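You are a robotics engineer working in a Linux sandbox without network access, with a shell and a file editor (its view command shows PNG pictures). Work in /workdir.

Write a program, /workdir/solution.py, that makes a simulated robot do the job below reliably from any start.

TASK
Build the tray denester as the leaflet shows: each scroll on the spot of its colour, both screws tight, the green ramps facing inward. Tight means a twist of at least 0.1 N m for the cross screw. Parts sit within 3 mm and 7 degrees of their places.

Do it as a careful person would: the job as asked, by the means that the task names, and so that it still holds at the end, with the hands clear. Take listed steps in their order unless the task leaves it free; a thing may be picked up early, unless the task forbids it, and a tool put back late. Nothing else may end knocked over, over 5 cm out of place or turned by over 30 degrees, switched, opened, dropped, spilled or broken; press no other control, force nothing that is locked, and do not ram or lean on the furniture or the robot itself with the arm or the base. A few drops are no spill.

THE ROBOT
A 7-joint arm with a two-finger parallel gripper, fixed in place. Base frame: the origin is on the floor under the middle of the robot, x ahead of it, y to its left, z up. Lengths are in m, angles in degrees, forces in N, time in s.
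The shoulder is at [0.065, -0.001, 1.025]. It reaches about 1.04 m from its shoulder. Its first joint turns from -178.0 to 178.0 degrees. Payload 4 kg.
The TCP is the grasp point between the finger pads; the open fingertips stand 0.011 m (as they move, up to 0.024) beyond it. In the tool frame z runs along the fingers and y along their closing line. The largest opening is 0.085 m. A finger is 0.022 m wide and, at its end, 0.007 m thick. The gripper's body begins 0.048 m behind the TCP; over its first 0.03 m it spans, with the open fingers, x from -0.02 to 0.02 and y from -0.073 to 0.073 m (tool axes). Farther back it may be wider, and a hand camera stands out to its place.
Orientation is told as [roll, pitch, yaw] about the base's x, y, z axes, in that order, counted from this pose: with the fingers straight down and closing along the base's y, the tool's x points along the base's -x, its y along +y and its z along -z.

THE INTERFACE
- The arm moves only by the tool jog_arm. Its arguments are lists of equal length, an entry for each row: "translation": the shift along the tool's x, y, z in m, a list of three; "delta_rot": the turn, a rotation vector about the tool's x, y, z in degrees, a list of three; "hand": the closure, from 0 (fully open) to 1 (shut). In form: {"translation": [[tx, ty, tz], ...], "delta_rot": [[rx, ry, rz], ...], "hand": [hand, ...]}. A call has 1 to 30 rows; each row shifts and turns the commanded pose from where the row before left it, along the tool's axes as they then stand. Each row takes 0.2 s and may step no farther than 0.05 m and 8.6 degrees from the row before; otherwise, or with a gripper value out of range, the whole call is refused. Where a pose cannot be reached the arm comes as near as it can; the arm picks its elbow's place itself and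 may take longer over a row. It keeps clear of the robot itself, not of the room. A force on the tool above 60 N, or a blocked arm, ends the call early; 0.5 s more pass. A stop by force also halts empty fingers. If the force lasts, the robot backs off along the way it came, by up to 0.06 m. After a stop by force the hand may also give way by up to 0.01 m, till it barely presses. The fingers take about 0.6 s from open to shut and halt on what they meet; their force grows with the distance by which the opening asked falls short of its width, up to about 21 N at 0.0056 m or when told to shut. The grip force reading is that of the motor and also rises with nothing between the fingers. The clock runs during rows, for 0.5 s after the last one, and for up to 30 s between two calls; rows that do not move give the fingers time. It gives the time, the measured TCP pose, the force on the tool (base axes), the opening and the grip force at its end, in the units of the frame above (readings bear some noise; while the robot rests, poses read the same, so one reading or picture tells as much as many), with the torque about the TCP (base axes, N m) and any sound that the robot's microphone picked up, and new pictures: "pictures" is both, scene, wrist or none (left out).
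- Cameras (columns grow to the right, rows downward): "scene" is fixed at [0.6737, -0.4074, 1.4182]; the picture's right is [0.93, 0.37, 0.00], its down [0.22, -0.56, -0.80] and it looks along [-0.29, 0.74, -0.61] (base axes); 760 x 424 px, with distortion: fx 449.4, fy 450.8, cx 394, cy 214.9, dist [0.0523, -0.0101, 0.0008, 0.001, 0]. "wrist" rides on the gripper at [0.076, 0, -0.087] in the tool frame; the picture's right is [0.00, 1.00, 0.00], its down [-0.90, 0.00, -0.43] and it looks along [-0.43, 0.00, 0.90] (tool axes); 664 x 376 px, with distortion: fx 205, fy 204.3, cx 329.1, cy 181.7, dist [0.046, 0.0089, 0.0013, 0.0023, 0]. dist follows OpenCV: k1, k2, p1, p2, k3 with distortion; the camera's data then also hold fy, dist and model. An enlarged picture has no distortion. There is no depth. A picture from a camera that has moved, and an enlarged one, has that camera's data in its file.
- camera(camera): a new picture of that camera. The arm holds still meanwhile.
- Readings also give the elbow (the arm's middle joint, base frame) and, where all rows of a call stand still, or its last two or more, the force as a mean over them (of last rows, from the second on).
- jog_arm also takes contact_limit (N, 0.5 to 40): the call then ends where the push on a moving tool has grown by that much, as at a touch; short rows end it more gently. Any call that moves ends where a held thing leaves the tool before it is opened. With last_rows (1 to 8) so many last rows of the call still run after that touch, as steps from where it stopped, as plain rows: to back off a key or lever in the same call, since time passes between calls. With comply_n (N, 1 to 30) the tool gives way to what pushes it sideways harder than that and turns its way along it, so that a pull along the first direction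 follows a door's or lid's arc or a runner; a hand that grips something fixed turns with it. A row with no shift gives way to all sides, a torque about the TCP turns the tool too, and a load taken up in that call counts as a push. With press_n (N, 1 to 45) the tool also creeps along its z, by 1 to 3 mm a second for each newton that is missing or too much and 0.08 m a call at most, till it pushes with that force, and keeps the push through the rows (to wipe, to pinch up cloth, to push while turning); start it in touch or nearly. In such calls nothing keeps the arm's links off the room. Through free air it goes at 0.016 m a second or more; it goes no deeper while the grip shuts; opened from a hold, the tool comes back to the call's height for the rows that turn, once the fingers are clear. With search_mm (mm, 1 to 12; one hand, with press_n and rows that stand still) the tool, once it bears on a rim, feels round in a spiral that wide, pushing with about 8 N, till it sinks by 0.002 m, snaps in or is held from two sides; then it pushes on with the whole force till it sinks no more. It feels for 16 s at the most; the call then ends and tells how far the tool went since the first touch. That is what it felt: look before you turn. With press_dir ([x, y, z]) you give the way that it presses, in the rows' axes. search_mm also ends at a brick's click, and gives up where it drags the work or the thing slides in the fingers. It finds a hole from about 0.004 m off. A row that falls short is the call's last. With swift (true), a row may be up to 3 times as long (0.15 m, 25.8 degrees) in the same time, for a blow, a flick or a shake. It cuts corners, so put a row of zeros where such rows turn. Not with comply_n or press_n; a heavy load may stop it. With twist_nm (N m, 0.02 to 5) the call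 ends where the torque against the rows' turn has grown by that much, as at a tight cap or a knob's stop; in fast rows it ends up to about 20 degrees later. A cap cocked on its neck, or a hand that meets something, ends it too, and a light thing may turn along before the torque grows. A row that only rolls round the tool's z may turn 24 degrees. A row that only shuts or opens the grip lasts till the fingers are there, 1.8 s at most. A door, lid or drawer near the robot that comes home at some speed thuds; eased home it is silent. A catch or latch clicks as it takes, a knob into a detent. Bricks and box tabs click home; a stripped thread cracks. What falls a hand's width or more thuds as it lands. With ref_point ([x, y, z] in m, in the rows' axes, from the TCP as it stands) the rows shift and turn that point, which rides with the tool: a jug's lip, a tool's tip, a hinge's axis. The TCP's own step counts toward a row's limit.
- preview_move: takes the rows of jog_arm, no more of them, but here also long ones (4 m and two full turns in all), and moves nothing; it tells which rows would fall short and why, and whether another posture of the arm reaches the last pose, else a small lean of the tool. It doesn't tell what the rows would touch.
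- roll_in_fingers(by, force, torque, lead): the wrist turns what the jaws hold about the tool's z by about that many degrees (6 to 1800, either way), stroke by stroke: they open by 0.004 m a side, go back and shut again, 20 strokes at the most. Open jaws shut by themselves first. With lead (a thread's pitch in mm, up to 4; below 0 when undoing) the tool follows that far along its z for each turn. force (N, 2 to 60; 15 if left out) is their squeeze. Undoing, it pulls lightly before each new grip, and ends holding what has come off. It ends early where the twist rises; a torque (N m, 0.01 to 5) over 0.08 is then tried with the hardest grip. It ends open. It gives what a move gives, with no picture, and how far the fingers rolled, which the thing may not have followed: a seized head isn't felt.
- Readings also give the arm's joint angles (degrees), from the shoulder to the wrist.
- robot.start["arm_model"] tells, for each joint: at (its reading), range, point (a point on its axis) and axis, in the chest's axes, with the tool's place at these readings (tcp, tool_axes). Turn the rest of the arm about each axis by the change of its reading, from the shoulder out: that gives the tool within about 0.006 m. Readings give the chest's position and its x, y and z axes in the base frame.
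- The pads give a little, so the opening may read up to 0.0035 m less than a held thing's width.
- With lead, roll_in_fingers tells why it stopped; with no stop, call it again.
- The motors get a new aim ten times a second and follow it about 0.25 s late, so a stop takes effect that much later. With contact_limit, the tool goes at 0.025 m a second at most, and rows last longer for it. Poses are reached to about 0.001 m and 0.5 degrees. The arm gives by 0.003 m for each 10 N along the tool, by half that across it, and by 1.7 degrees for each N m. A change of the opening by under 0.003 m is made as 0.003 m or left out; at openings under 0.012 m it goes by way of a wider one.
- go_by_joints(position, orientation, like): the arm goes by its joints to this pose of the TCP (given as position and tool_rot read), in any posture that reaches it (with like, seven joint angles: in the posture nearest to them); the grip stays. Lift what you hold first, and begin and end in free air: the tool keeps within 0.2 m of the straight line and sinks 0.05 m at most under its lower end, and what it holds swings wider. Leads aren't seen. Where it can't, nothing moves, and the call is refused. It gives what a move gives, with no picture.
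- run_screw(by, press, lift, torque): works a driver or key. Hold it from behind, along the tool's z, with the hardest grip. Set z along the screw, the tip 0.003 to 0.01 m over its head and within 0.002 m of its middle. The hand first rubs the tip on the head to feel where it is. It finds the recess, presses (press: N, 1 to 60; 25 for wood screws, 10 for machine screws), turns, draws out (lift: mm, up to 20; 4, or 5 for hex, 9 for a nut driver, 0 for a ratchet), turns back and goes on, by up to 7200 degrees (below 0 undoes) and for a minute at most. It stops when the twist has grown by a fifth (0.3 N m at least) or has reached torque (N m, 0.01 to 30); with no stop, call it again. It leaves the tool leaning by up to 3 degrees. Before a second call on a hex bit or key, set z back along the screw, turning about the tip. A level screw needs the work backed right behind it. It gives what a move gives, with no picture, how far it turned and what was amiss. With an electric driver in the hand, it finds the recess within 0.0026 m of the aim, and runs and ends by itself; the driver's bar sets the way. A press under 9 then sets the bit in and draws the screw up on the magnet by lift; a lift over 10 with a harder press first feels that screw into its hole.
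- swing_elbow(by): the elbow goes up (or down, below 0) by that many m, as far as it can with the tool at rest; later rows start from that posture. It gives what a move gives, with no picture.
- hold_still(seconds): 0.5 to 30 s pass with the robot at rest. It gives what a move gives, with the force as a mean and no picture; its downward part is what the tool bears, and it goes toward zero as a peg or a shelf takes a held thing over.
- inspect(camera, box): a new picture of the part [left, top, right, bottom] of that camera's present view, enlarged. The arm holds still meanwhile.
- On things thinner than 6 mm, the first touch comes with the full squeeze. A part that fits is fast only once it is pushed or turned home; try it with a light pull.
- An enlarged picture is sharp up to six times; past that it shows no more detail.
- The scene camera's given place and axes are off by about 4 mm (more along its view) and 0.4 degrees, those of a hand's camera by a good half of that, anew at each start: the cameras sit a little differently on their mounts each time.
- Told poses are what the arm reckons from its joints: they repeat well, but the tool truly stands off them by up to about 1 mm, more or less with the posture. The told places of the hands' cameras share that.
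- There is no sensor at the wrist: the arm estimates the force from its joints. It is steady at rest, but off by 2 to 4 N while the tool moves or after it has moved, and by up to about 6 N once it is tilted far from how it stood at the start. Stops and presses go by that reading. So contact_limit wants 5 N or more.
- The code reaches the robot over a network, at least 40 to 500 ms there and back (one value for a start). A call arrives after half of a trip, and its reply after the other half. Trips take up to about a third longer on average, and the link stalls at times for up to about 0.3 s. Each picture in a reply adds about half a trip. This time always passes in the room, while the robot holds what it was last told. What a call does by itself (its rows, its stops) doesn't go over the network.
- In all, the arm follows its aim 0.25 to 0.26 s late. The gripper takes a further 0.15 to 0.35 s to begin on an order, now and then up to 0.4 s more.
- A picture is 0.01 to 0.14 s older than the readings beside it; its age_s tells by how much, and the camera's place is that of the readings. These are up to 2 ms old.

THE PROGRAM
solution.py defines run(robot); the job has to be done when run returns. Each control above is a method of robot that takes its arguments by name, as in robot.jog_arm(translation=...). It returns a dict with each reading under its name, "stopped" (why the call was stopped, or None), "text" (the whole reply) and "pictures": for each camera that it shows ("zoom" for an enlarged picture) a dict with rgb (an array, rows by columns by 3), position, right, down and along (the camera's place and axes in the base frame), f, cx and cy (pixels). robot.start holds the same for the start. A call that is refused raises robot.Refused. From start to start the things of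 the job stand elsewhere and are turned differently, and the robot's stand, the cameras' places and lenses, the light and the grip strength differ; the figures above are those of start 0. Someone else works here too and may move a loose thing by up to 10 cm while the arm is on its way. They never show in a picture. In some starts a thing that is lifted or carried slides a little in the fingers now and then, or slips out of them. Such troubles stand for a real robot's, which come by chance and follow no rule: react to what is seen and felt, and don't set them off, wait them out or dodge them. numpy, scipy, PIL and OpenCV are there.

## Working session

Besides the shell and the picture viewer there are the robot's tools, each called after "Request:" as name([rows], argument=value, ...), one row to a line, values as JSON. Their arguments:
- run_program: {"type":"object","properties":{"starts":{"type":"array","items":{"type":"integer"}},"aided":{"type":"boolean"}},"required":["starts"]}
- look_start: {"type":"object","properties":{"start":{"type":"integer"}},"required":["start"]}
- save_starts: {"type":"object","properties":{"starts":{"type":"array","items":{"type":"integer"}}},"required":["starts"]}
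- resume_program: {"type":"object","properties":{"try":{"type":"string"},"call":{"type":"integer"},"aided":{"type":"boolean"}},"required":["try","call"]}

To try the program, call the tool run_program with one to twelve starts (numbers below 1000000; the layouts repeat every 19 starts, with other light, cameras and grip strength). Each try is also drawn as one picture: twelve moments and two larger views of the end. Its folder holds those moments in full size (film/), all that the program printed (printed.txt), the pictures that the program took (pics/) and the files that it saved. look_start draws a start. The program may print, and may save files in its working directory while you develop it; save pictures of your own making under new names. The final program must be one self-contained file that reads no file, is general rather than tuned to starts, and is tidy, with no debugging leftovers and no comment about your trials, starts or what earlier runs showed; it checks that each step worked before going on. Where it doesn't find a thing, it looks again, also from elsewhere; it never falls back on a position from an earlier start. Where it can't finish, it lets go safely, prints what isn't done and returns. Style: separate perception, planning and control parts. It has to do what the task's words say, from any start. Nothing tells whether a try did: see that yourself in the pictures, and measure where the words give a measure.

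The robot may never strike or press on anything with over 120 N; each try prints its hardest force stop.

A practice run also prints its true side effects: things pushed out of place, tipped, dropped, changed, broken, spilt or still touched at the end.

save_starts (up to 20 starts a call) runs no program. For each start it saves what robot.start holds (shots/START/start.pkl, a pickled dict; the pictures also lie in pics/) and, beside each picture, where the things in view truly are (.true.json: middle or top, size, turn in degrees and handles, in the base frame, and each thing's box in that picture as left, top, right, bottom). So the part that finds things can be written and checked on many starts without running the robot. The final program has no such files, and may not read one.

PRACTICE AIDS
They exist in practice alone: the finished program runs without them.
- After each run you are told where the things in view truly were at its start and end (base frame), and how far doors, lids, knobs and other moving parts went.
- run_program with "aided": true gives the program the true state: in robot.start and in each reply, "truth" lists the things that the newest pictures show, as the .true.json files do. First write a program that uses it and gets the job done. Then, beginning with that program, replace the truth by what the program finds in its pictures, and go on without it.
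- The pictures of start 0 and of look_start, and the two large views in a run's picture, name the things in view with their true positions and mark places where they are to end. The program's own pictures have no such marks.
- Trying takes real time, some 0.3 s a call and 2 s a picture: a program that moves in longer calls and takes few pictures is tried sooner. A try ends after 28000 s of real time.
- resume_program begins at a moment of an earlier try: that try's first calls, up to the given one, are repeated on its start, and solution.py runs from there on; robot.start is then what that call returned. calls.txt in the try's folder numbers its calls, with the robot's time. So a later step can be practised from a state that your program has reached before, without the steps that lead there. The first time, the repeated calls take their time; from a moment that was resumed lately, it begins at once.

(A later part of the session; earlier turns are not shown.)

```bash
cd /workdir && sed -n 330,521p src/c_perception.py
```

```text
def core_of(shape):
    """Some points well inside a shape."""
    offsets = some(shape.surface, 40) - shape.middle
    return shape.middle + np.sign(offsets) * np.maximum(abs(offsets) - 4, 0)


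def sweep(view, tint, grid, levels, blur):
    """What a view shows at each point of a stack of grids: edges in eight directions, and a tint."""
    field = capped(view.grain_field(blur, grid.mean((0, 1)) + 30 * UP))
    layers = np.dstack([field, view.mask(tint[0]) - 0.5 if tint else 0 * field[..., 0]])
    stack = np.array([view.sample(100 * layers, grid + level * UP) for level in levels])
    weights = [(np.cos(angle), np.sin(angle), 0) for angle in np.arange(8) * np.pi / 4] + [(0, 0, 2)]
    return [np.int16(stack @ np.float32(weight)) for weight in weights]


def hunt(views, kind, point, radius, relief):
    """Poses in which a part may lie within `radius` of a point, the likeliest first."""
    astray, shape, cell = kind.astray, kind.astray.likenesses[0], kind.astray.cell
    margin = length(shape.outline - shape.middle, axis=1).max() + 2 * cell
    wide, high = int(2 * radius / cell), int((95 if kind is FRAMES else 52) / cell)
    steps = np.arange(wide + 2 * margin / cell + 1) * cell - radius - margin
    grid = np.stack(np.meshgrid(steps + point[0], steps + point[1], [BENCH_HEIGHT - 2 * cell]), -1)[:, :, 0]
    levels = np.arange(high + margin / cell + 1) * 2 * cell
    stacks = [sweep(view, astray.tint, grid, levels, 0.6 * cell) for view in views]
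    ground, core = relief.height(grid) - grid[..., 2], core_of(shape)

    def cells(pose, points):
        return np.round((carry(pose, points[:, :3]) + (margin, margin, 0)) / (cell, cell, 2 * cell)).astype(int)

    found = []
    for attitude in astray.attitudes:
        pose, score = shape.resting(attitude), np.zeros((high, wide, wide), np.int16)
        for view, stack in zip(views, stacks):
            relative = inverse(view.camera) @ at(*point[:2], BENCH_HEIGHT + 20) @ pose
            eye = inverse(relative)[:3, 3]
            edges = some(shape.edges(eye), 150)
            edges = some(edges[~shape.contains(sight_lines(edges, eye)[:, ::2]).any(1)], 50)
            across = view.traces(edges, relative)[1]
            probes = list(zip(np.round(np.arctan2(across[:, 1], across[:, 0]) * 8 / np.pi).astype(int) % 8,
                              cells(pose, edges)))
            if astray.tint:
                probes += [(8, place) for place in cells(pose, some(np.vstack(astray.tint[1]), 20))]
            for layer, (x, y, z) in probes:
                score += stack[layer][z:z + high, y:y + wide, x:x + wide]
        lowest = np.max([ground[y:y + wide, x:x + wide] - levels[z + 1] for x, y, z in cells(pose, core)], axis=0)
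        sunk = levels[:high, None, None] < lowest
        sunk[1] &= carry(pose, core)[:, 2].max() > 20  # what lies flat on the bench may reach under the base
        score[sunk] = 0
        for _ in range(3):
            z, y, x = np.unravel_index(score.argmax(), score.shape)
            found.append((score[z, y, x], at(*grid[y, x] + (margin, margin, levels[z])) @ pose))
            near = int(20 / cell)
            score[:, max(y - near, 0):y + near, max(x - near, 0):x + near] = 0
    poses = np.array([pose for _, pose in sorted(found, key=lambda item: -item[0])])
    features = np.c_[(poses[:, :3, :3] * astray.extent).reshape(-1, 9), carry(poses, shape.middle[None])[:, 0]]
    return list(poses[thinned(features, 5 * cell)])


def merits(views, shape, tint, trials, blur):
    """How well views bear out a shape at each of some poses that are near the first; 1 is the most."""
    total, counts = 0.0, []
    for view in views:
        edges = view.visible_edges(shape, inverse(view.camera) @ trials[0])
        if len(edges) >= 20:
            score = view.agreement(edges, trials, capped(view.grain_field(blur, trials[0, :3, 3])))
            score += 0.3 * view.sample(view.blot, carry(trials, some(edges, 40)[:, :3])).mean(1)
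            if tint:
                inside = carry(trials, some(np.vstack(tint[1]), 40)[:, :3])
                score = 0.7 * score + 0.3 * (2 * view.sample(view.mask(tint[0]), inside).mean(1) - 1)
            total = total + len(edges) * score
            counts.append(len(edges))
    if len(counts) < 2:
        return np.zeros(len(trials))
    return total / max(sum(counts), 0.35 * len(views) * len(shape.edges(np.array([300.0, 0, 300]))))


def polish(views, astray, pose, play=None):
    """The merit of that pose near this one which views bear out best for a part, and the pose.

    With `play`, the part stands in a niche: it can only shift and tilt a little about its foot.
    """
    levers = np.sqrt(np.sum(np.square(astray.extent)) - np.square(astray.extent))
    spread = astray.cell * np.r_[1, 1, 1, np.degrees(1 / np.maximum(levers, 4))]
    pivot, tint = at(*astray.likenesses[0].middle), astray.tint
    if play is not None:
        spread, pivot, tint = np.array([1, 1, 0, 3 * play[3], 3 * play[4], play[5]]), at(), None
    dice, results = np.random.default_rng(0), []
    for shape in astray.likenesses:
        for share in (1.5, 1, 1, 0.6, 0.6, 0.4, 0.3):
            changes = np.vstack([np.zeros(6), dice.normal(size=(250, 6)) * spread * share])
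            trials = pose @ pivot @ twist(changes) @ inverse(pivot)
            scores = merits(views, shape, tint, trials, astray.cell * (0.6 if share > 0.5 else 0.3))
            pose = trials[scores.argmax()]
        results.append(scores.max())
    return np.mean(results), pose


def recognise(views, kind, point, radius, relief, niches):
    """The merits and poses in which a part may lie near a point, the best first.

    It rests on the relief and can't reach into it, unless it is at one of the poses in `niches`.
    """
    astray, found = kind.astray, []
    for view in views:
        view.screens = [(relief, np.eye(4))]
    for niche in niches:
        if length((niche[:3, 3] - point)[:2]) < radius:
            merit, pose = polish(views, astray, niche, kind.play)
            if length(pose[:2, 3] - niche[:2, 3]) < 4 and any(has_colour(view, kind, pose) for view in views):
                found.append((merit, pose))
    views = [view.without(relief.bodies) for view in views]
    for guess in hunt(views, kind, point, radius, relief)[:40]:
        merit, pose = polish(views, astray, guess)
        if relief.admits(carry(pose, core_of(kind.whole)), 3) and astray.tilt(pose) < 42:
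            floating = relief.headroom(carry(pose, kind.whole.surface), 2) > 7
            found.append((merit + astray.faint - 0.15 * floating, pose))
    return sorted(found, key=lambda item: -item[0])


def with_spin(views, kind, pose):
    """An upright scroll's pose, turned to where the end of its coil makes a step in its outline."""
    rings = np.array([circle(0, 0, 29.9, radius, radius / 57.2)[:, :3] for radius in (16.8, 17.3, 17.8)])
    way, best, needed = kind.shape.solids[-1].way, 0, 0.25
    for view in views:
        seen = fit(view, kind.shape, pose, (1, 1, 0.01, 0.01, 0.01, 0.01))[0]
        tint = np.median(view.sample(view.lab, carry(seen, rings * (0.65, 0.65, 1.14))), axis=(0, 1))[1:]
        cover = np.clip(view.sample(view.lab, carry(seen, rings))[..., 1:] @ tint / (tint @ tint), 0, 0.8).mean(0)
        step = np.mean([np.roll(cover, way * k) - np.roll(cover, -way * k) for k in range(1, 11)], axis=0)
        if step.max() > needed:
            best, needed = step.argmax() * 360 / len(step), step.max()
    return pose @ at(yaw=best)


def calibrate(views, guess, mount):
    """The base's pose and the camera's pose on the hand, from views of the bare base."""
    search = span(9, 1.5), span(9, 1.5), span(9, 3), [0], [0], span(4, 1)
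    probe = BASE.outline[::25]
    fits = [fit(view, BASE, guess, (5, 5, 5, 0.5, 0.5, 3), search) for view in views]
    if min(support for _, support in fits) < 0.45:
        raise Trouble("the base doesn't show clearly")
    spread = np.array([4, 4, 5, 0.4, 0.4, 0.4, 20, 20, 20, 0.01, 0.01, 10])

    def misfit(values):
        on_hand, base = mount @ twist(values[:6]), guess @ twist(values[6:])
        return np.r_[np.ravel([carry(view.tool @ on_hand @ inverse(view.camera) @ pose, probe) - carry(base, probe)
                               for view, (pose, _) in zip(views, fits)]), values / spread]

    values = least_squares(misfit, np.zeros(12)).x
    return refine(views, guess @ twist(values[6:]), mount @ twist(values[:6]), 5.0)


def refine(views, base, mount, height_play):
    """The same, from values that are nearly right; the base's height moves by about `height_play`.

    In each view the hand may stand a little off its told place.
    """
    def relatives(values):
        return [inverse(view.tool @ at(*off) @ mount @ twist(values[:6])) @ base @ twist(values[6:12])
                for view, off in zip(views, values[12:].reshape(-1, 3))]

    spread = (2, 2, 5, 0.5, 0.5, 0.5, 2, 2, height_play, 0.001, 0.001, 1) + (0.5, 0.5, 0.5) * len(views)
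    values = adjust(views, BASE, relatives, spread, (1.5, 1.0, 0.7, 0.6))
    return base @ twist(values[6:12]), mount @ twist(values[:6])


class Eyes:
    """Takes the pictures."""

    def __init__(self, arm):
        self.arm, self.wide = arm, View(arm.reading["pictures"]["wrist"])
        self.mount = inverse(arm.pose) @ self.wide.camera

    def scene(self):
        return View(self.arm.picture("scene"))

    def wrist(self, shape=None, pose=None, margin=8):
        """A view from the hand, enlarged to show a shape at a pose if these are given."""
        frame = None
        if shape is not None:
            points = carry(inverse(self.arm.pose @ self.mount) @ pose, shape.outline)
            size = self.wide.size
            pixels = np.clip(self.wide.pixels(points), 0, size)
            needed = np.ptp(pixels, axis=0) + 2 * margin * self.wide.focal / max(points[:, 2].mean(), 50)
            half = size / 2 * max((needed / size).max(), 1 / 6)
            if half[0] < 0.45 * size[0]:
                middle = np.clip((pixels.min(0) + pixels.max(0)) / 2, half, size - half)
                frame = np.r_[middle - half, middle + half].tolist()
        return View(self.arm.picture("wrist", frame), self.arm.pose, self.mount, self.arm.opening)
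```

```bash
cd /workdir && cat src/d_planning.py
```

```text
# ======================================================================================
# Planning
# ======================================================================================

SHOULDER = np.array([60.0, 0.0, 1025.0])
UPPER_ARM, FOREARM = 420.8, 314.3
WRIST = 309.0          # from the TCP back to the wrist's middle
REACH = 728.0          # from the shoulder to the wrist's middle
EASY_REACH = 716.0
CLEAR_HEIGHT = BENCH_HEIGHT + 214
HOVER = 70.0
APPROACH_GAP = 13.0    # how much wider than a part the fingers come down
NARROW_GAP = 6.0       # the same where there is little room
RELEASE_GAP = 9.0
NEVER = 1000.0         # the cost of what can't be done


def wrist_of(tool):
    return tool[:3, 3] - WRIST * tool[:3, 2] - SHOULDER


def stretch(tool):
    x, y, z = wrist_of(tool)
    return np.hypot(np.hypot(x, y) - 5, z)


def lean_and_heading(tool):
    """A hand's orientation as a turn about the upright, followed by a lean about a level axis."""
    lean = unit(np.cross(-UP, tool[:3, 2])) * angle_between(-UP, tool[:3, 2])
    return lean, yaw_of(inverse(turn(*lean)) @ tool @ DOWN)


def roll_of(tool):
    """About where the last joint stands."""
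    return wrapped(180 - bearing(wrist_of(tool)) + lean_and_heading(tool)[1])


def wrist_joints(tool):
    """How far the last three joints are turned, with the elbow straight up."""
    wrist = wrist_of(tool)
    side, far = unit(np.cross(UP, wrist)), length(wrist)
    drop = np.arccos(np.clip((far ** 2 + FOREARM ** 2 - UPPER_ARM ** 2) / (2 * far * FOREARM), -1, 1))
    forearm = np.cos(drop) * unit(wrist) + np.sin(drop) * np.cross(side, unit(wrist))
    hinge = np.cross(forearm, tool[:3, 2])
    return angle_between(side, hinge), angle_between(forearm, tool[:3, 2]), angle_between(hinge, -tool[:3, 1])


def strain(tool, rise, may_flip):
    """How awkward it is for the arm to come down by `rise` to a pose; a nearly straight wrist may flip over there."""
    near, far = sorted((stretch(tool), stretch(raised(tool, rise))))
    swivel, bend, roll = wrist_joints(tool)
    if may_flip and swivel > 95 and bend < 60:
        swivel, roll = 95, 180 - roll
    roll = max(roll, abs(roll_of(tool)))
    excess = np.maximum([2 * (far - EASY_REACH), roll - 125, swivel - 65, bend - 105, 35 - bend], 0)
    return 0.5 * excess.sum() + 0.03 * roll + NEVER * (far > REACH or near < 330 or roll > 165 or bend > 116 or swivel > 95)


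def within_reach(tool):
    """The pose, drawn toward the robot as far as it has to be."""
    x, y, z = wrist_of(tool)
    excess = np.hypot(x, y) - 5 - np.sqrt(max(REACH ** 2 - z ** 2, 0))
    return at(*-max(excess, 0) * unit(np.array([x, y]))) @ tool


def route(start, goal, step, roll=None):
    """Poses on the straight way to a goal. With `roll`, where the last joint stands, it turns as that joint can."""
    (lean_0, heading_0), (lean_1, heading_1) = lean_and_heading(start), lean_and_heading(goal)
    rough = 0 if roll is None else roll_of(goal) - roll + wrapped(bearing(wrist_of(goal)) - bearing(wrist_of(start)))
    sweep = rough + wrapped(heading_1 - heading_0 - rough)
    shift = goal[:3, 3] - start[:3, 3]
    count = int(max(length(shift) / step, np.hypot(length(lean_1 - lean_0), sweep) / 7.5)) + 1
    return [at(*start[:3, 3] + share * shift) @ turn(*lean_0 + share * (lean_1 - lean_0))
            @ at(yaw=heading_0 + share * sweep) @ DOWN for share in np.arange(1, count + 1) / count]


def look_pose(point, distance=330.0):
    """A pose from which the hand's camera has a point well in view, leaning only if it is far."""
    outward = at(*point, bearing(point - SHOULDER) + 180) @ DOWN
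    for lean in range(0, 41, 5):
        tool = outward @ turn(y=lean) @ at(-25, 0, 87 - distance)
        if stretch(tool) < EASY_REACH:
            break
    return within_reach(tool)


def home_posture(tool):
    """A pose high up and near the robot on a hand's side of it, and the arm's usual joint angles there."""
    side = bearing(tool[:3, 3] - SHOULDER)
    return at(*SHOULDER, side) @ at(440, 0, 50, 180) @ DOWN, [side, 20, 0, 85, 0, 75, 0]


def survey_poses(point):
    """Poses from which the hand's camera sees a point from three sides."""
    above = at(*point[:2], max(CLEAR_HEIGHT, point[2] + 100), bearing(point - SHOULDER) + 180)
    return [above @ at(yaw=yaw) @ DOWN @ at(x=60) for yaw in (-115, 0, 115)]


def search_points(point, radius):
    """A point, and points round it that are far enough from the robot, for views of this radius."""
    point = np.r_[point[:2], BENCH_HEIGHT + 30]
    ring = [point + 1.6 * radius * at(yaw=bearing(point - SHOULDER) + yaw)[:3, 0] for yaw in (0, 60, -60, 120, -120, 180)]
    return [point] + [other for other in ring if length((other - SHOULDER)[:2]) > 300]


def easiest(options, burden):
    """The one of (cost, option) pairs that costs least with its burden, and that sum."""
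    best, least = None, NEVER
    for cost, option in sorted(options, key=lambda pair: pair[0]):
        if cost < least:
            cost += burden(option)
            if cost < least:
                best, least = option, cost
    return best, least


def slant_of(held):
    """By how much the held driver points aside from the fingers, away from the hand's camera."""
    return np.degrees(np.arctan2(held[0, 2], -held[2, 2]))


def pivot_of(held):
    """The point of the held driver's axis that lies between the pads."""
    tip, axis = held[:3, 3], held[:3, 2]
    return tip + axis * ((13 * UP - tip) @ axis)


def pivot_poses(base, held, slant):
    """The hand's poses that swing the driver between the pads to a slant, its tip against a slot's wall.

    The first two lead down into the base's opening and the last one leads off the wall.
    """
    pivot = pivot_of(held)
    side, arm_length = np.sign(slant_of(held) - slant), length(pivot - held[:3, 3]) - 7

    def pose(angle, back=0.0):
        tip_way = turn(y=-angle / 3)[:3, :3] @ -UP
        point = np.array([side * (SLOT_WALL - 3 - back), 0, 8]) - arm_length * tip_way
        return base @ at(*point) @ DOWN @ turn(y=2 * angle / 3) @ at(*-pivot)

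    angles = np.linspace(slant_of(held), slant, 3 + int(abs(slant_of(held) - slant) / 4))
    return [raised(pose(angles[0], 20), 55), pose(angles[0], 20)] + [pose(a) for a in angles] + [pose(slant, 12)]


def driving_frame(point, yaw, tip):
    """A frame at a point whose z leads up to the wrist: upright, or leaning just enough to reach."""
    outward = unit((point - SHOULDER) * [1, 1, 0])
    for lean in np.arange(0, 6, 0.5):
        frame = at(*point) @ turn(*lean * np.cross(outward, UP)) @ at(yaw=yaw)
        if stretch(driving_pose(frame, tip, 14)) < REACH - 3:
            break
    return frame


def driving_pose(frame, tip, height, yaw=0.0):
    """The hand's pose with both its wrist and the driver's tip on the z axis of a frame."""
    aligned = turn(*np.degrees(np.cross(unit(tip + WRIST * UP), UP)))
    return frame @ at(z=height, yaw=yaw) @ DOWN @ aligned @ at(*-tip)


class Workplace:
    """What is known of where things are."""

    def __init__(self):
        self.base = self.leaflet = None
        self.parts, self.driver = parts_list(), driver_part()
        self.holders = list(dict.fromkeys(part.holder for part in self.parts + [self.driver]))
        self.stage = self.holders[0]  # the flat board, on which parts are laid to be gripped anew
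        self.failed = []              # the hand's poses at which something went wrong

    def pose_of(self, part):
        return self.base @ part.seat if part.placed else part.holder.pose @ part.rest

    def relief(self, *left_out):
        holders = [holder for holder in self.holders if holder.pose is not None]
        parts = [part for part in self.parts + [self.driver] if part.placed or part.at_rest and part.holder in holders]
        return Relief([(shape, pose) for shape, pose in ((BASE, self.base), (LEAFLET, self.leaflet)) if pose is not None]
                      + [(holder.body, holder.pose) for holder in holders if holder.body and holder not in left_out]
                      + [(part.kind.whole, self.pose_of(part)) for part in parts if part not in left_out], BENCH_HEIGHT)

    def niches(self, part):
        """The poses in which a part reaches into other things: the empty seats and holes for its kind."""
        like = [other for other in self.parts if other.kind is part.kind]
        depths = (0, -2.5, -5) if part.kind is SCREWS else (0,)
        return ([raised(self.base @ other.seat, depth) for other in like if not other.placed for depth in depths]
                + [other.holder.pose @ other.rest for other in like if not other.at_rest])

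    def homes(self, part):
        """The poses, with costs, in which a part can go back into its holder or into a like part's empty place."""
        places = [other.rest for other in self.parts + [self.driver] if other.kind is part.kind and not other.at_rest]
        return [(0.03 * abs(way), part.holder.pose @ place @ at(yaw=way))
                for place, way in product(places, part.kind.astray.ways)]


@dataclass(eq=False)
class Grip:
    """The hand at `tool` closes from `opening` to `width` on a part, which then sits in it as `held`."""
    tool: np.ndarray
    held: np.ndarray
    width: float
    opening: float


class Planner:
    """Chooses grips and ways among the things of a workplace, as they stand."""

    def __init__(self, workplace, *left_out):
        self.workplace, self.relief = workplace, workplace.relief(*left_out)

    def way(self, start, goal, roll, opening, part=None):
        """Poses on the way to a goal: high up for the empty hand, and low with a part, which may slip."""
        hand, step = hand_points(round(opening)), 30 if part is None else 15
        track = [start] + route(start, goal, step, roll)
        poses = self.skimming(track, hand, CLEAR_HEIGHT - FINGERTIP) if part is None else self.low_way(track, hand, part)
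        corners = [start, poses[0]] + poses + [poses[-1], goal]
        return [within_reach(pose) for a, b in zip(corners, corners[1:]) for pose in route(a, b, 1.5 * step)] + [goal]

    def low_way(self, track, hand, part):
        """The track, bent across the bench so that the part has the least far to fall."""
        body, across = carry(part.held, part.kind.whole.surface), self.workplace.base[:3, 1]
        share, shift = np.linspace(0, 1, len(track)), across @ (track[-1] - track[0])[:3, 3]
        swerve = np.minimum(np.minimum(np.arange(len(track)), 2) / 2, 3 * (1 - share))
        level, ways = min(track[0][2, 3], track[-1][2, 3]), []
        for power, aside in product((1, 2, 4, -2, -4), (0, -16)):
            bent = share ** power if power > 0 else 1 - (1 - share) ** -power
            poses = [at(*across * more + (level - pose[2, 3]) * UP) @ pose
                     for pose, more in zip(track, shift * (bent - share) + aside * swerve)]
            poses = self.skimming(poses, np.vstack([hand, body]), BENCH_HEIGHT + 42)
            middles = carry(np.array(poses), body.mean(0)[None])[:, 0]
            ways.append((np.mean(middles[:, 2] - self.relief.height(middles)) + 0.5 * abs(power) - 0.2 * aside, poses))
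        return min(ways, key=lambda way: way[0])[1]

    def skimming(self, poses, points, floor):
        """Poses, raised till points of the tool's frame pass well over the relief and over a floor."""
        for _ in range(2):
            moved = [carry(within_reach(pose), points) for pose in poses]
            needed = [pose[2, 3] + max(15 - self.relief.headroom(there, 5), floor - there[:, 2].min(), 0)
                      for pose, there in zip(poses, moved)]
            poses = [raised(pose, height - pose[2, 3]) for pose, height in zip(poses, maximum_filter1d(needed, 3))]
        return poses

    def lack(self, tool, *openings):
        """By how much the hand has to be raised from a pose to touch nothing."""
        return max(0, 1.5 - min(self.relief.headroom(carry(tool, hand_points(round(opening))), 2) for opening in openings))

    def burden(self, tool, rise, opening, may_flip=False):
        """How awkward, how cramped and how doubtful it is for the hand to come down by `rise` to a pose."""
        cost = strain(tool, rise, may_flip)
        if cost >= NEVER:
            return cost
        near = self.relief.points[length(self.relief.points - tool[:3, 3], axis=1) < 220]
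        gap = min(hand_gap(carry(inverse(raised(tool, height)), near), opening).min(initial=99)
                  for height in (0, 15, 30, 50, 70))
        failures = sum(length(untwist(inverse(tool) @ other)) < 20 for other in self.workplace.failed)
        return cost + 4 * max(5 - gap, 0) + 30 * failures

    def seating(self, part, held):
        """The easiest of the poses in which a held part fits its seat, and its burden."""
        kind, seat = part.kind, self.workplace.base @ part.seat
        return easiest([(0, seat @ at(yaw=spin)) for spin in kind.spins],
                       lambda pose: self.burden(pose @ inverse(held), kind.depth + 15, kind.width + RELEASE_GAP))

    def upright_grip(self, part, pose):
        """The grip that is easiest both for taking a part that stands upright and for seating it, or None."""
        kind, options = part.kind, []
        for (hand, cost), gap in product(kind.grips, (APPROACH_GAP, NARROW_GAP)):
            lack = self.lack(pose @ hand, kind.width + gap, kind.width)
            tool = raised(pose @ hand, lack)
            if lack < kind.astray.shallower and angle_between(pose[:3, 2], UP) < 8:
                options.append((cost + 2 * lack + 3 * (APPROACH_GAP - gap),
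                                Grip(tool, inverse(tool) @ pose, kind.width, kind.width + gap)))
        return easiest(options, lambda grip: self.burden(grip.tool, HOVER, grip.opening) + self.seating(part, grip.held)[1])[0]

    def driver_grip(self, pose):
        """A grip across the handle of the driver that lies flat, with the hand's camera over its butt, or None."""
        opening, options, ground = DRIVER_WIDTH + APPROACH_GAP, [], pose @ inverse(DRIVER_LYING)
        tips = np.array([(11 * i, (opening / 2 + 7) * j, 23.3) for i, j in CORNERS])
        for roll, pitch in product(span(21, 3), span(24, 6)):
            hand = at(z=16.2) @ DOWN @ turn(x=roll) @ turn(y=pitch)
            pad = max(10, (2.5 - carry(hand, tips)[:, 2].min()) / -hand[2, 2])
            tool = ground @ hand @ at(z=-pad)
            if pad < 19 and angle_between(ground[:3, 2], UP) < 8 and self.lack(tool, opening) < 3:
                options.append((0.3 * np.hypot(roll, pitch) + pad, Grip(tool, inverse(tool) @ pose, DRIVER_WIDTH, opening)))
        return easiest(options, lambda grip: self.burden(grip.tool, 40, opening))[0]

    def loose_grips(self, kind, pose, pinches, rolls=(0,)):
        """The grips, with costs, that the hand has room for on a part in any pose.

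        They close along a line that is off level by one of `rolls`; the pads turn the part to it.
        """
        found, pose = [], kind.astray.righted(pose)
        for (frame, width, pinch_cost), roll in product(pinches, rolls):
            point, line = (pose @ frame)[:3, 3], (pose @ frame)[:3, 1]
            tilt, across = 90 - angle_between(line, UP) - roll, unit(np.cross(UP, line))
            taken = turned_about(point, tilt * across, pose)
            if kind.astray.round and pose[2, 2] < 0.7:
                taken = taken @ at(yaw=yaw_of(frame))
            body, upright = carry(taken, kind.whole.surface[::3]), at(*point) @ turn(*-roll * across)
            ways = product((APPROACH_GAP, NARROW_GAP), (-90, 90), span(63, 9), span(10.5, 3.5))
            for gap, side, pitch, shift in ways if abs(tilt) < 35 else ():
                opening = width + gap + (0 if kind.astray.round else 0.3) * abs(tilt)
                tool = upright @ at(yaw=bearing(line) + side) @ at(x=shift) @ DOWN @ turn(y=pitch) @ at(z=-12)
                tool = raised(tool, max(self.lack(tool, opening, width) - 1, 0))
                x, _, z = carry(inverse(tool), point[None])[0]
                bite = min(11 - abs(x), 23.3 - z)
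                if bite >= 2 and hand_gap(carry(inverse(tool), body), 85).min() > 2:
                    cost = pinch_cost + 0.3 * (abs(tilt) + abs(roll)) + APPROACH_GAP - gap + 0.005 * pitch ** 2 + 40 / bite
                    found.append((cost + self.burden(tool, 40, opening), Grip(tool, inverse(tool) @ taken, width, opening)))
        return [(cost, grip) for cost, grip in found if cost < NEVER]

    def setting(self, grip, goals, above, slack=0.0):
        """The easiest of the goals over which, by `above`, a gripped part can be let go, and its burden.

        With `slack`, the hand may come that much nearer to things than is planned for.
        """
        def burden(goal):
            tool, opening = raised(goal, above) @ inverse(grip.held), grip.width + RELEASE_GAP
            lean = angle_between(tool[:3, 2], -UP)
            if lean > 66 + slack or stretch(tool) > REACH or self.lack(raised(tool, slack), opening, grip.width) > 0.5:
                return NEVER
            return 0.005 * lean ** 2 + self.burden(tool, 40, opening, True)

        return easiest(goals, burden)

    def homing(self, part, grips):
        """The easiest of the grips with which a part goes back to its holder, and that burden."""
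        homes, above = self.workplace.homes(part), part.kind.astray.fall
        upright = [(cost, grip) for cost, grip in grips
                   if angle_between((homes[0][1] @ inverse(grip.held))[:3, 2], -UP) < 66]
        return easiest(upright, lambda grip: self.setting(grip, homes, above)[1])

    def layings(self, part):
        """The poses, with costs, in which a part can lie on the flat board to be gripped anew."""
        kind, board, found = part.kind, self.workplace.stage.pose, []
        for (rank, lie), x, y, yaw in product(enumerate(kind.astray.lays), (99, 33, -33), (-35, 20), range(0, 360, 30)):
            pose = board @ at(x, y, 20, yaw) @ kind.whole.resting(lie)
            if self.relief.headroom(carry(pose, kind.whole.surface), 12) > -1:
                found.append((10 * rank + 0.05 * abs(x) + 0.1 * abs(y) + 15 * abs(pose[:3, 2] @ board[:3, 1]), pose))
        return found

    def retrieval(self, part, pose):
        """How to take a stray part, and the pose in which to lay it down if that grip can't take it home."""
        kind = part.kind
        grips = self.loose_grips(kind, pose, kind.astray.pinches, span(20, 10) if kind is DRIVERS else (0,))
        grips = grips or self.loose_grips(kind, pose, kind.astray.pinches, (-8, 8, -16, 16))
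        grip, _ = self.homing(part, grips)
        if grip is not None:
            return grip, None
        layings = self.layings(part)
        for _ in range(8):
            grip, _ = easiest(grips, lambda grip: self.setting(grip, layings, 0, 3)[1])
            if grip is None:
                break
            goal, _ = self.setting(grip, layings, 0, 3)
            if self.homing(part, self.loose_grips(kind, goal, kind.astray.pinches[:2]))[0] is not None:
                return grip, goal
            layings = [(cost, other) for cost, other in layings if not np.allclose(other[:3, :3], goal[:3, :3])]
        return None, None

    def freeing(self, part, grip):
        """Poses of the hand that draw a gripped part out from under the base's plate, if it reaches in there."""
        body = carry(grip.held, part.kind.whole.surface[::2])
        if self.relief.headroom(carry(grip.tool, body)) < -8:
            moves = product(span(80, 8), span(80, 8), (1, 14, 28), span(45, 15))
            for *shift, yaw in sorted(moves, key=length):
                goal = at(*shift) @ turned_about(grip.tool[:3, 3], (0, 0, yaw), grip.tool)
                if self.relief.headroom(carry(goal, body), 3) > -2 and stretch(goal) < REACH:
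                    way = route(grip.tool, goal, 3)
                    if all(self.relief.admits(carry(pose, body), 4) and self.lack(pose, grip.width) < 1 for pose in way):
                        return way
        return []

    def dragging(self, part, pose):
        """Where the shut fingers press on a part that they can't grip, and where they draw it to, or None."""
        body = carry(pose, part.kind.whole.surface)
        top, axis = body[body[:, 2] > body[:, 2].max() - 2].mean(0), pose[:3, np.argmax(part.kind.astray.extent)]
        options = []
        for way, yaw in product(range(0, 360, 30), ROUND):
            toward = at(yaw=way)[:3, 0]
            tool = at(*top + 3 * toward + FINGERTIP * UP, yaw) @ DOWN
            end = at(*30 * toward) @ tool
            if min(self.relief.headroom(body + far * toward) for far in (10, 20, 30)) > -3:
                there = body + 30 * toward
                crowding = np.mean(self.relief.height(there, 20) > there[:, 2] + 2)
                cost = 60 * crowding + 15 * abs(axis @ toward) - 10 * toward @ self.workplace.base[:3, 1]
                options.append((30 + cost + NEVER * (self.lack(tool, 0) + self.lack(end, 0) > 0), (tool, end)))
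        return easiest(options, lambda option: self.burden(option[0], 40, 0))[0]
```

```bash
cd /workdir && cat src/e_control.py
```

```text
# ======================================================================================
# Control
# ======================================================================================

class Arm:
    """Moves the arm and the fingers. Rows count from the commanded pose, which `aim` keeps track of."""

    def __init__(self, robot):
        self.robot, self.reading = robot, robot.start
        self.aim = self.pose
        self.closure = 0.0
        self.load = None  # the width of what the fingers should be holding

    @property
    def pose(self):
        axes = Rotation.from_euler("xyz", self.reading["tool_rot"], degrees=True).as_matrix()
        return rigid(axes, 1000 * np.array(self.reading["position"])) @ DOWN

    @property
    def opening(self):
        return 1000 * self.reading["gripper_width"]

    @property
    def roll(self):
        return self.reading["joint angles"][6]

    @property
    def contorted(self):
        """Whether the wrist has flipped over or the elbow has sunk aside."""
        _, _, elbow, _, swivel, bend, _ = self.reading["joint angles"]
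        return bend < 0 or abs(swivel) > 120 or abs(elbow) > 80

    def call(self, name, aim, loaded=False, **arguments):
        """Runs a control that should leave the tool at `aim`; tells why it stopped, if it did.

        Unless the arm gives under a load, what it misses by is put down to the commanded pose.
        """
        try:
            self.reading = getattr(self.robot, name)(**arguments)
        except self.robot.Refused as refusal:
            raise Trouble(f"the robot refused a move: {refusal}") from None
        stopped, off = self.reading["stopped"], untwist(inverse(aim) @ self.pose)
        astray = (abs(off) > (1.5, 1.5, 3, 0.7, 0.7, 0.7)).any()
        self.aim = aim @ twist(off * (1 if stopped else 0 if loaded else 1 if astray else 0.2))
        if self.load and ("left the tool" in (stopped or "") or abs(self.opening - self.load) > 4):
            self.load = None
            raise Trouble("it has slipped from the fingers")
        return stopped

    def picture(self, camera, frame=None):
        if frame is None:
            return self.robot.camera(camera=camera)["pictures"][camera]
        return self.robot.inspect(camera=camera, box=frame)["pictures"]["zoom"]

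    def follow(self, poses, **options):
        """Goes through poses, a row for each; tells why it stopped, if it did."""
        rows = np.array([untwist(inverse(a) @ b) for a, b in zip([self.aim] + poses, poses)])
        for batch in np.array_split(np.arange(len(rows)), -(-len(rows) // 30)):
            stopped = self.call("jog_arm", poses[batch[-1]], translation=(rows[batch, :3] / 1000).tolist(),
                                delta_rot=rows[batch, 3:].tolist(), hand=[self.closure] * len(batch), **options)
            if stopped:
                return stopped
        return None

    def go(self, poses):
        """Goes through poses in free air."""
        stopped = self.follow(poses)
        if stopped:
            raise Trouble(f"a move was cut short: {stopped}")

    def move(self, goal, step=20.0):
        self.go(route(self.aim, goal, step))

    def swing(self, goal):
        """A straight move that turns the way round that the last joint can go."""
        self.go(route(self.aim, goal, 30, self.roll))

    def settle(self, goal, step=20.0):
        """A straight move that has to end at its goal, and that notes how far the arm sags there."""
        for _ in range(3):
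            self.move(goal, step)
            self.aim[2, 3] = self.pose[2, 3]
            if length(self.pose[:2, 3] - goal[:2, 3]) < 1.2 and abs(self.pose[2, 3] - goal[2, 3]) < 3:
                return
        if length(self.pose[:3, 3] - goal[:3, 3]) > 3:
            raise Trouble("the arm doesn't get there")

    def rise(self, height, step=6.0):
        self.move(within_reach(raised(self.aim, height)), step)

    def feel(self, goal, limit):
        """A slow move straight down that ends at a touch; tells how far above its goal the hand stays."""
        stopped = self.follow(route(self.aim, goal, 3.0), loaded=True, contact_limit=limit)
        short = self.pose[2, 3] - goal[2, 3]
        self.aim = raised(goal, short if stopped else 0)
        return short

    def lift_elbow(self):
        if abs(self.reading["joint angles"][2]) > 35:
            self.call("swing_elbow", self.aim, by=0.4)

    def straighten(self):
        """Takes the empty hand up and in, and there brings the arm back to its usual posture."""
        home, joints = home_posture(self.aim)
        self.rise(max(CLEAR_HEIGHT + 30 - self.aim[2, 3], 0), 20)
        self.move(rigid(self.aim[:3, :3], home[:3, 3]), 30)
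        angles = Rotation.from_matrix((home @ DOWN)[:3, :3]).as_euler("xyz", degrees=True)
        self.call("go_by_joints", home, position=(home[:3, 3] / 1000).tolist(), orientation=angles.tolist(), like=joints)

    def open_to(self, width):
        self.closure, self.load = float(np.clip(1 - width / 85, 0, 1)), None
        self.follow([self.aim])

    def close_on(self, width):
        """Shuts the fingers; tells whether they hold something of this width."""
        self.open_to(0)
        if abs(self.opening - width) < 3:
            self.load = self.opening
        return self.load is not None

    def roll_in(self, angle):
        """Turns a held screw in with the fingers, which end open."""
        self.load = None
        self.call("roll_in_fingers", self.aim, by=angle, lead=1)

    def pause(self):
        self.call("hold_still", self.aim, loaded=True, seconds=0.5)

    def twist_felt(self):
        """The twist (N m) with which the work resists a clockwise turn."""
        readings = []
        for _ in range(4):
            self.pause()
            readings.append(self.reading["wrist_torque"][2])
        return np.mean(readings)
```

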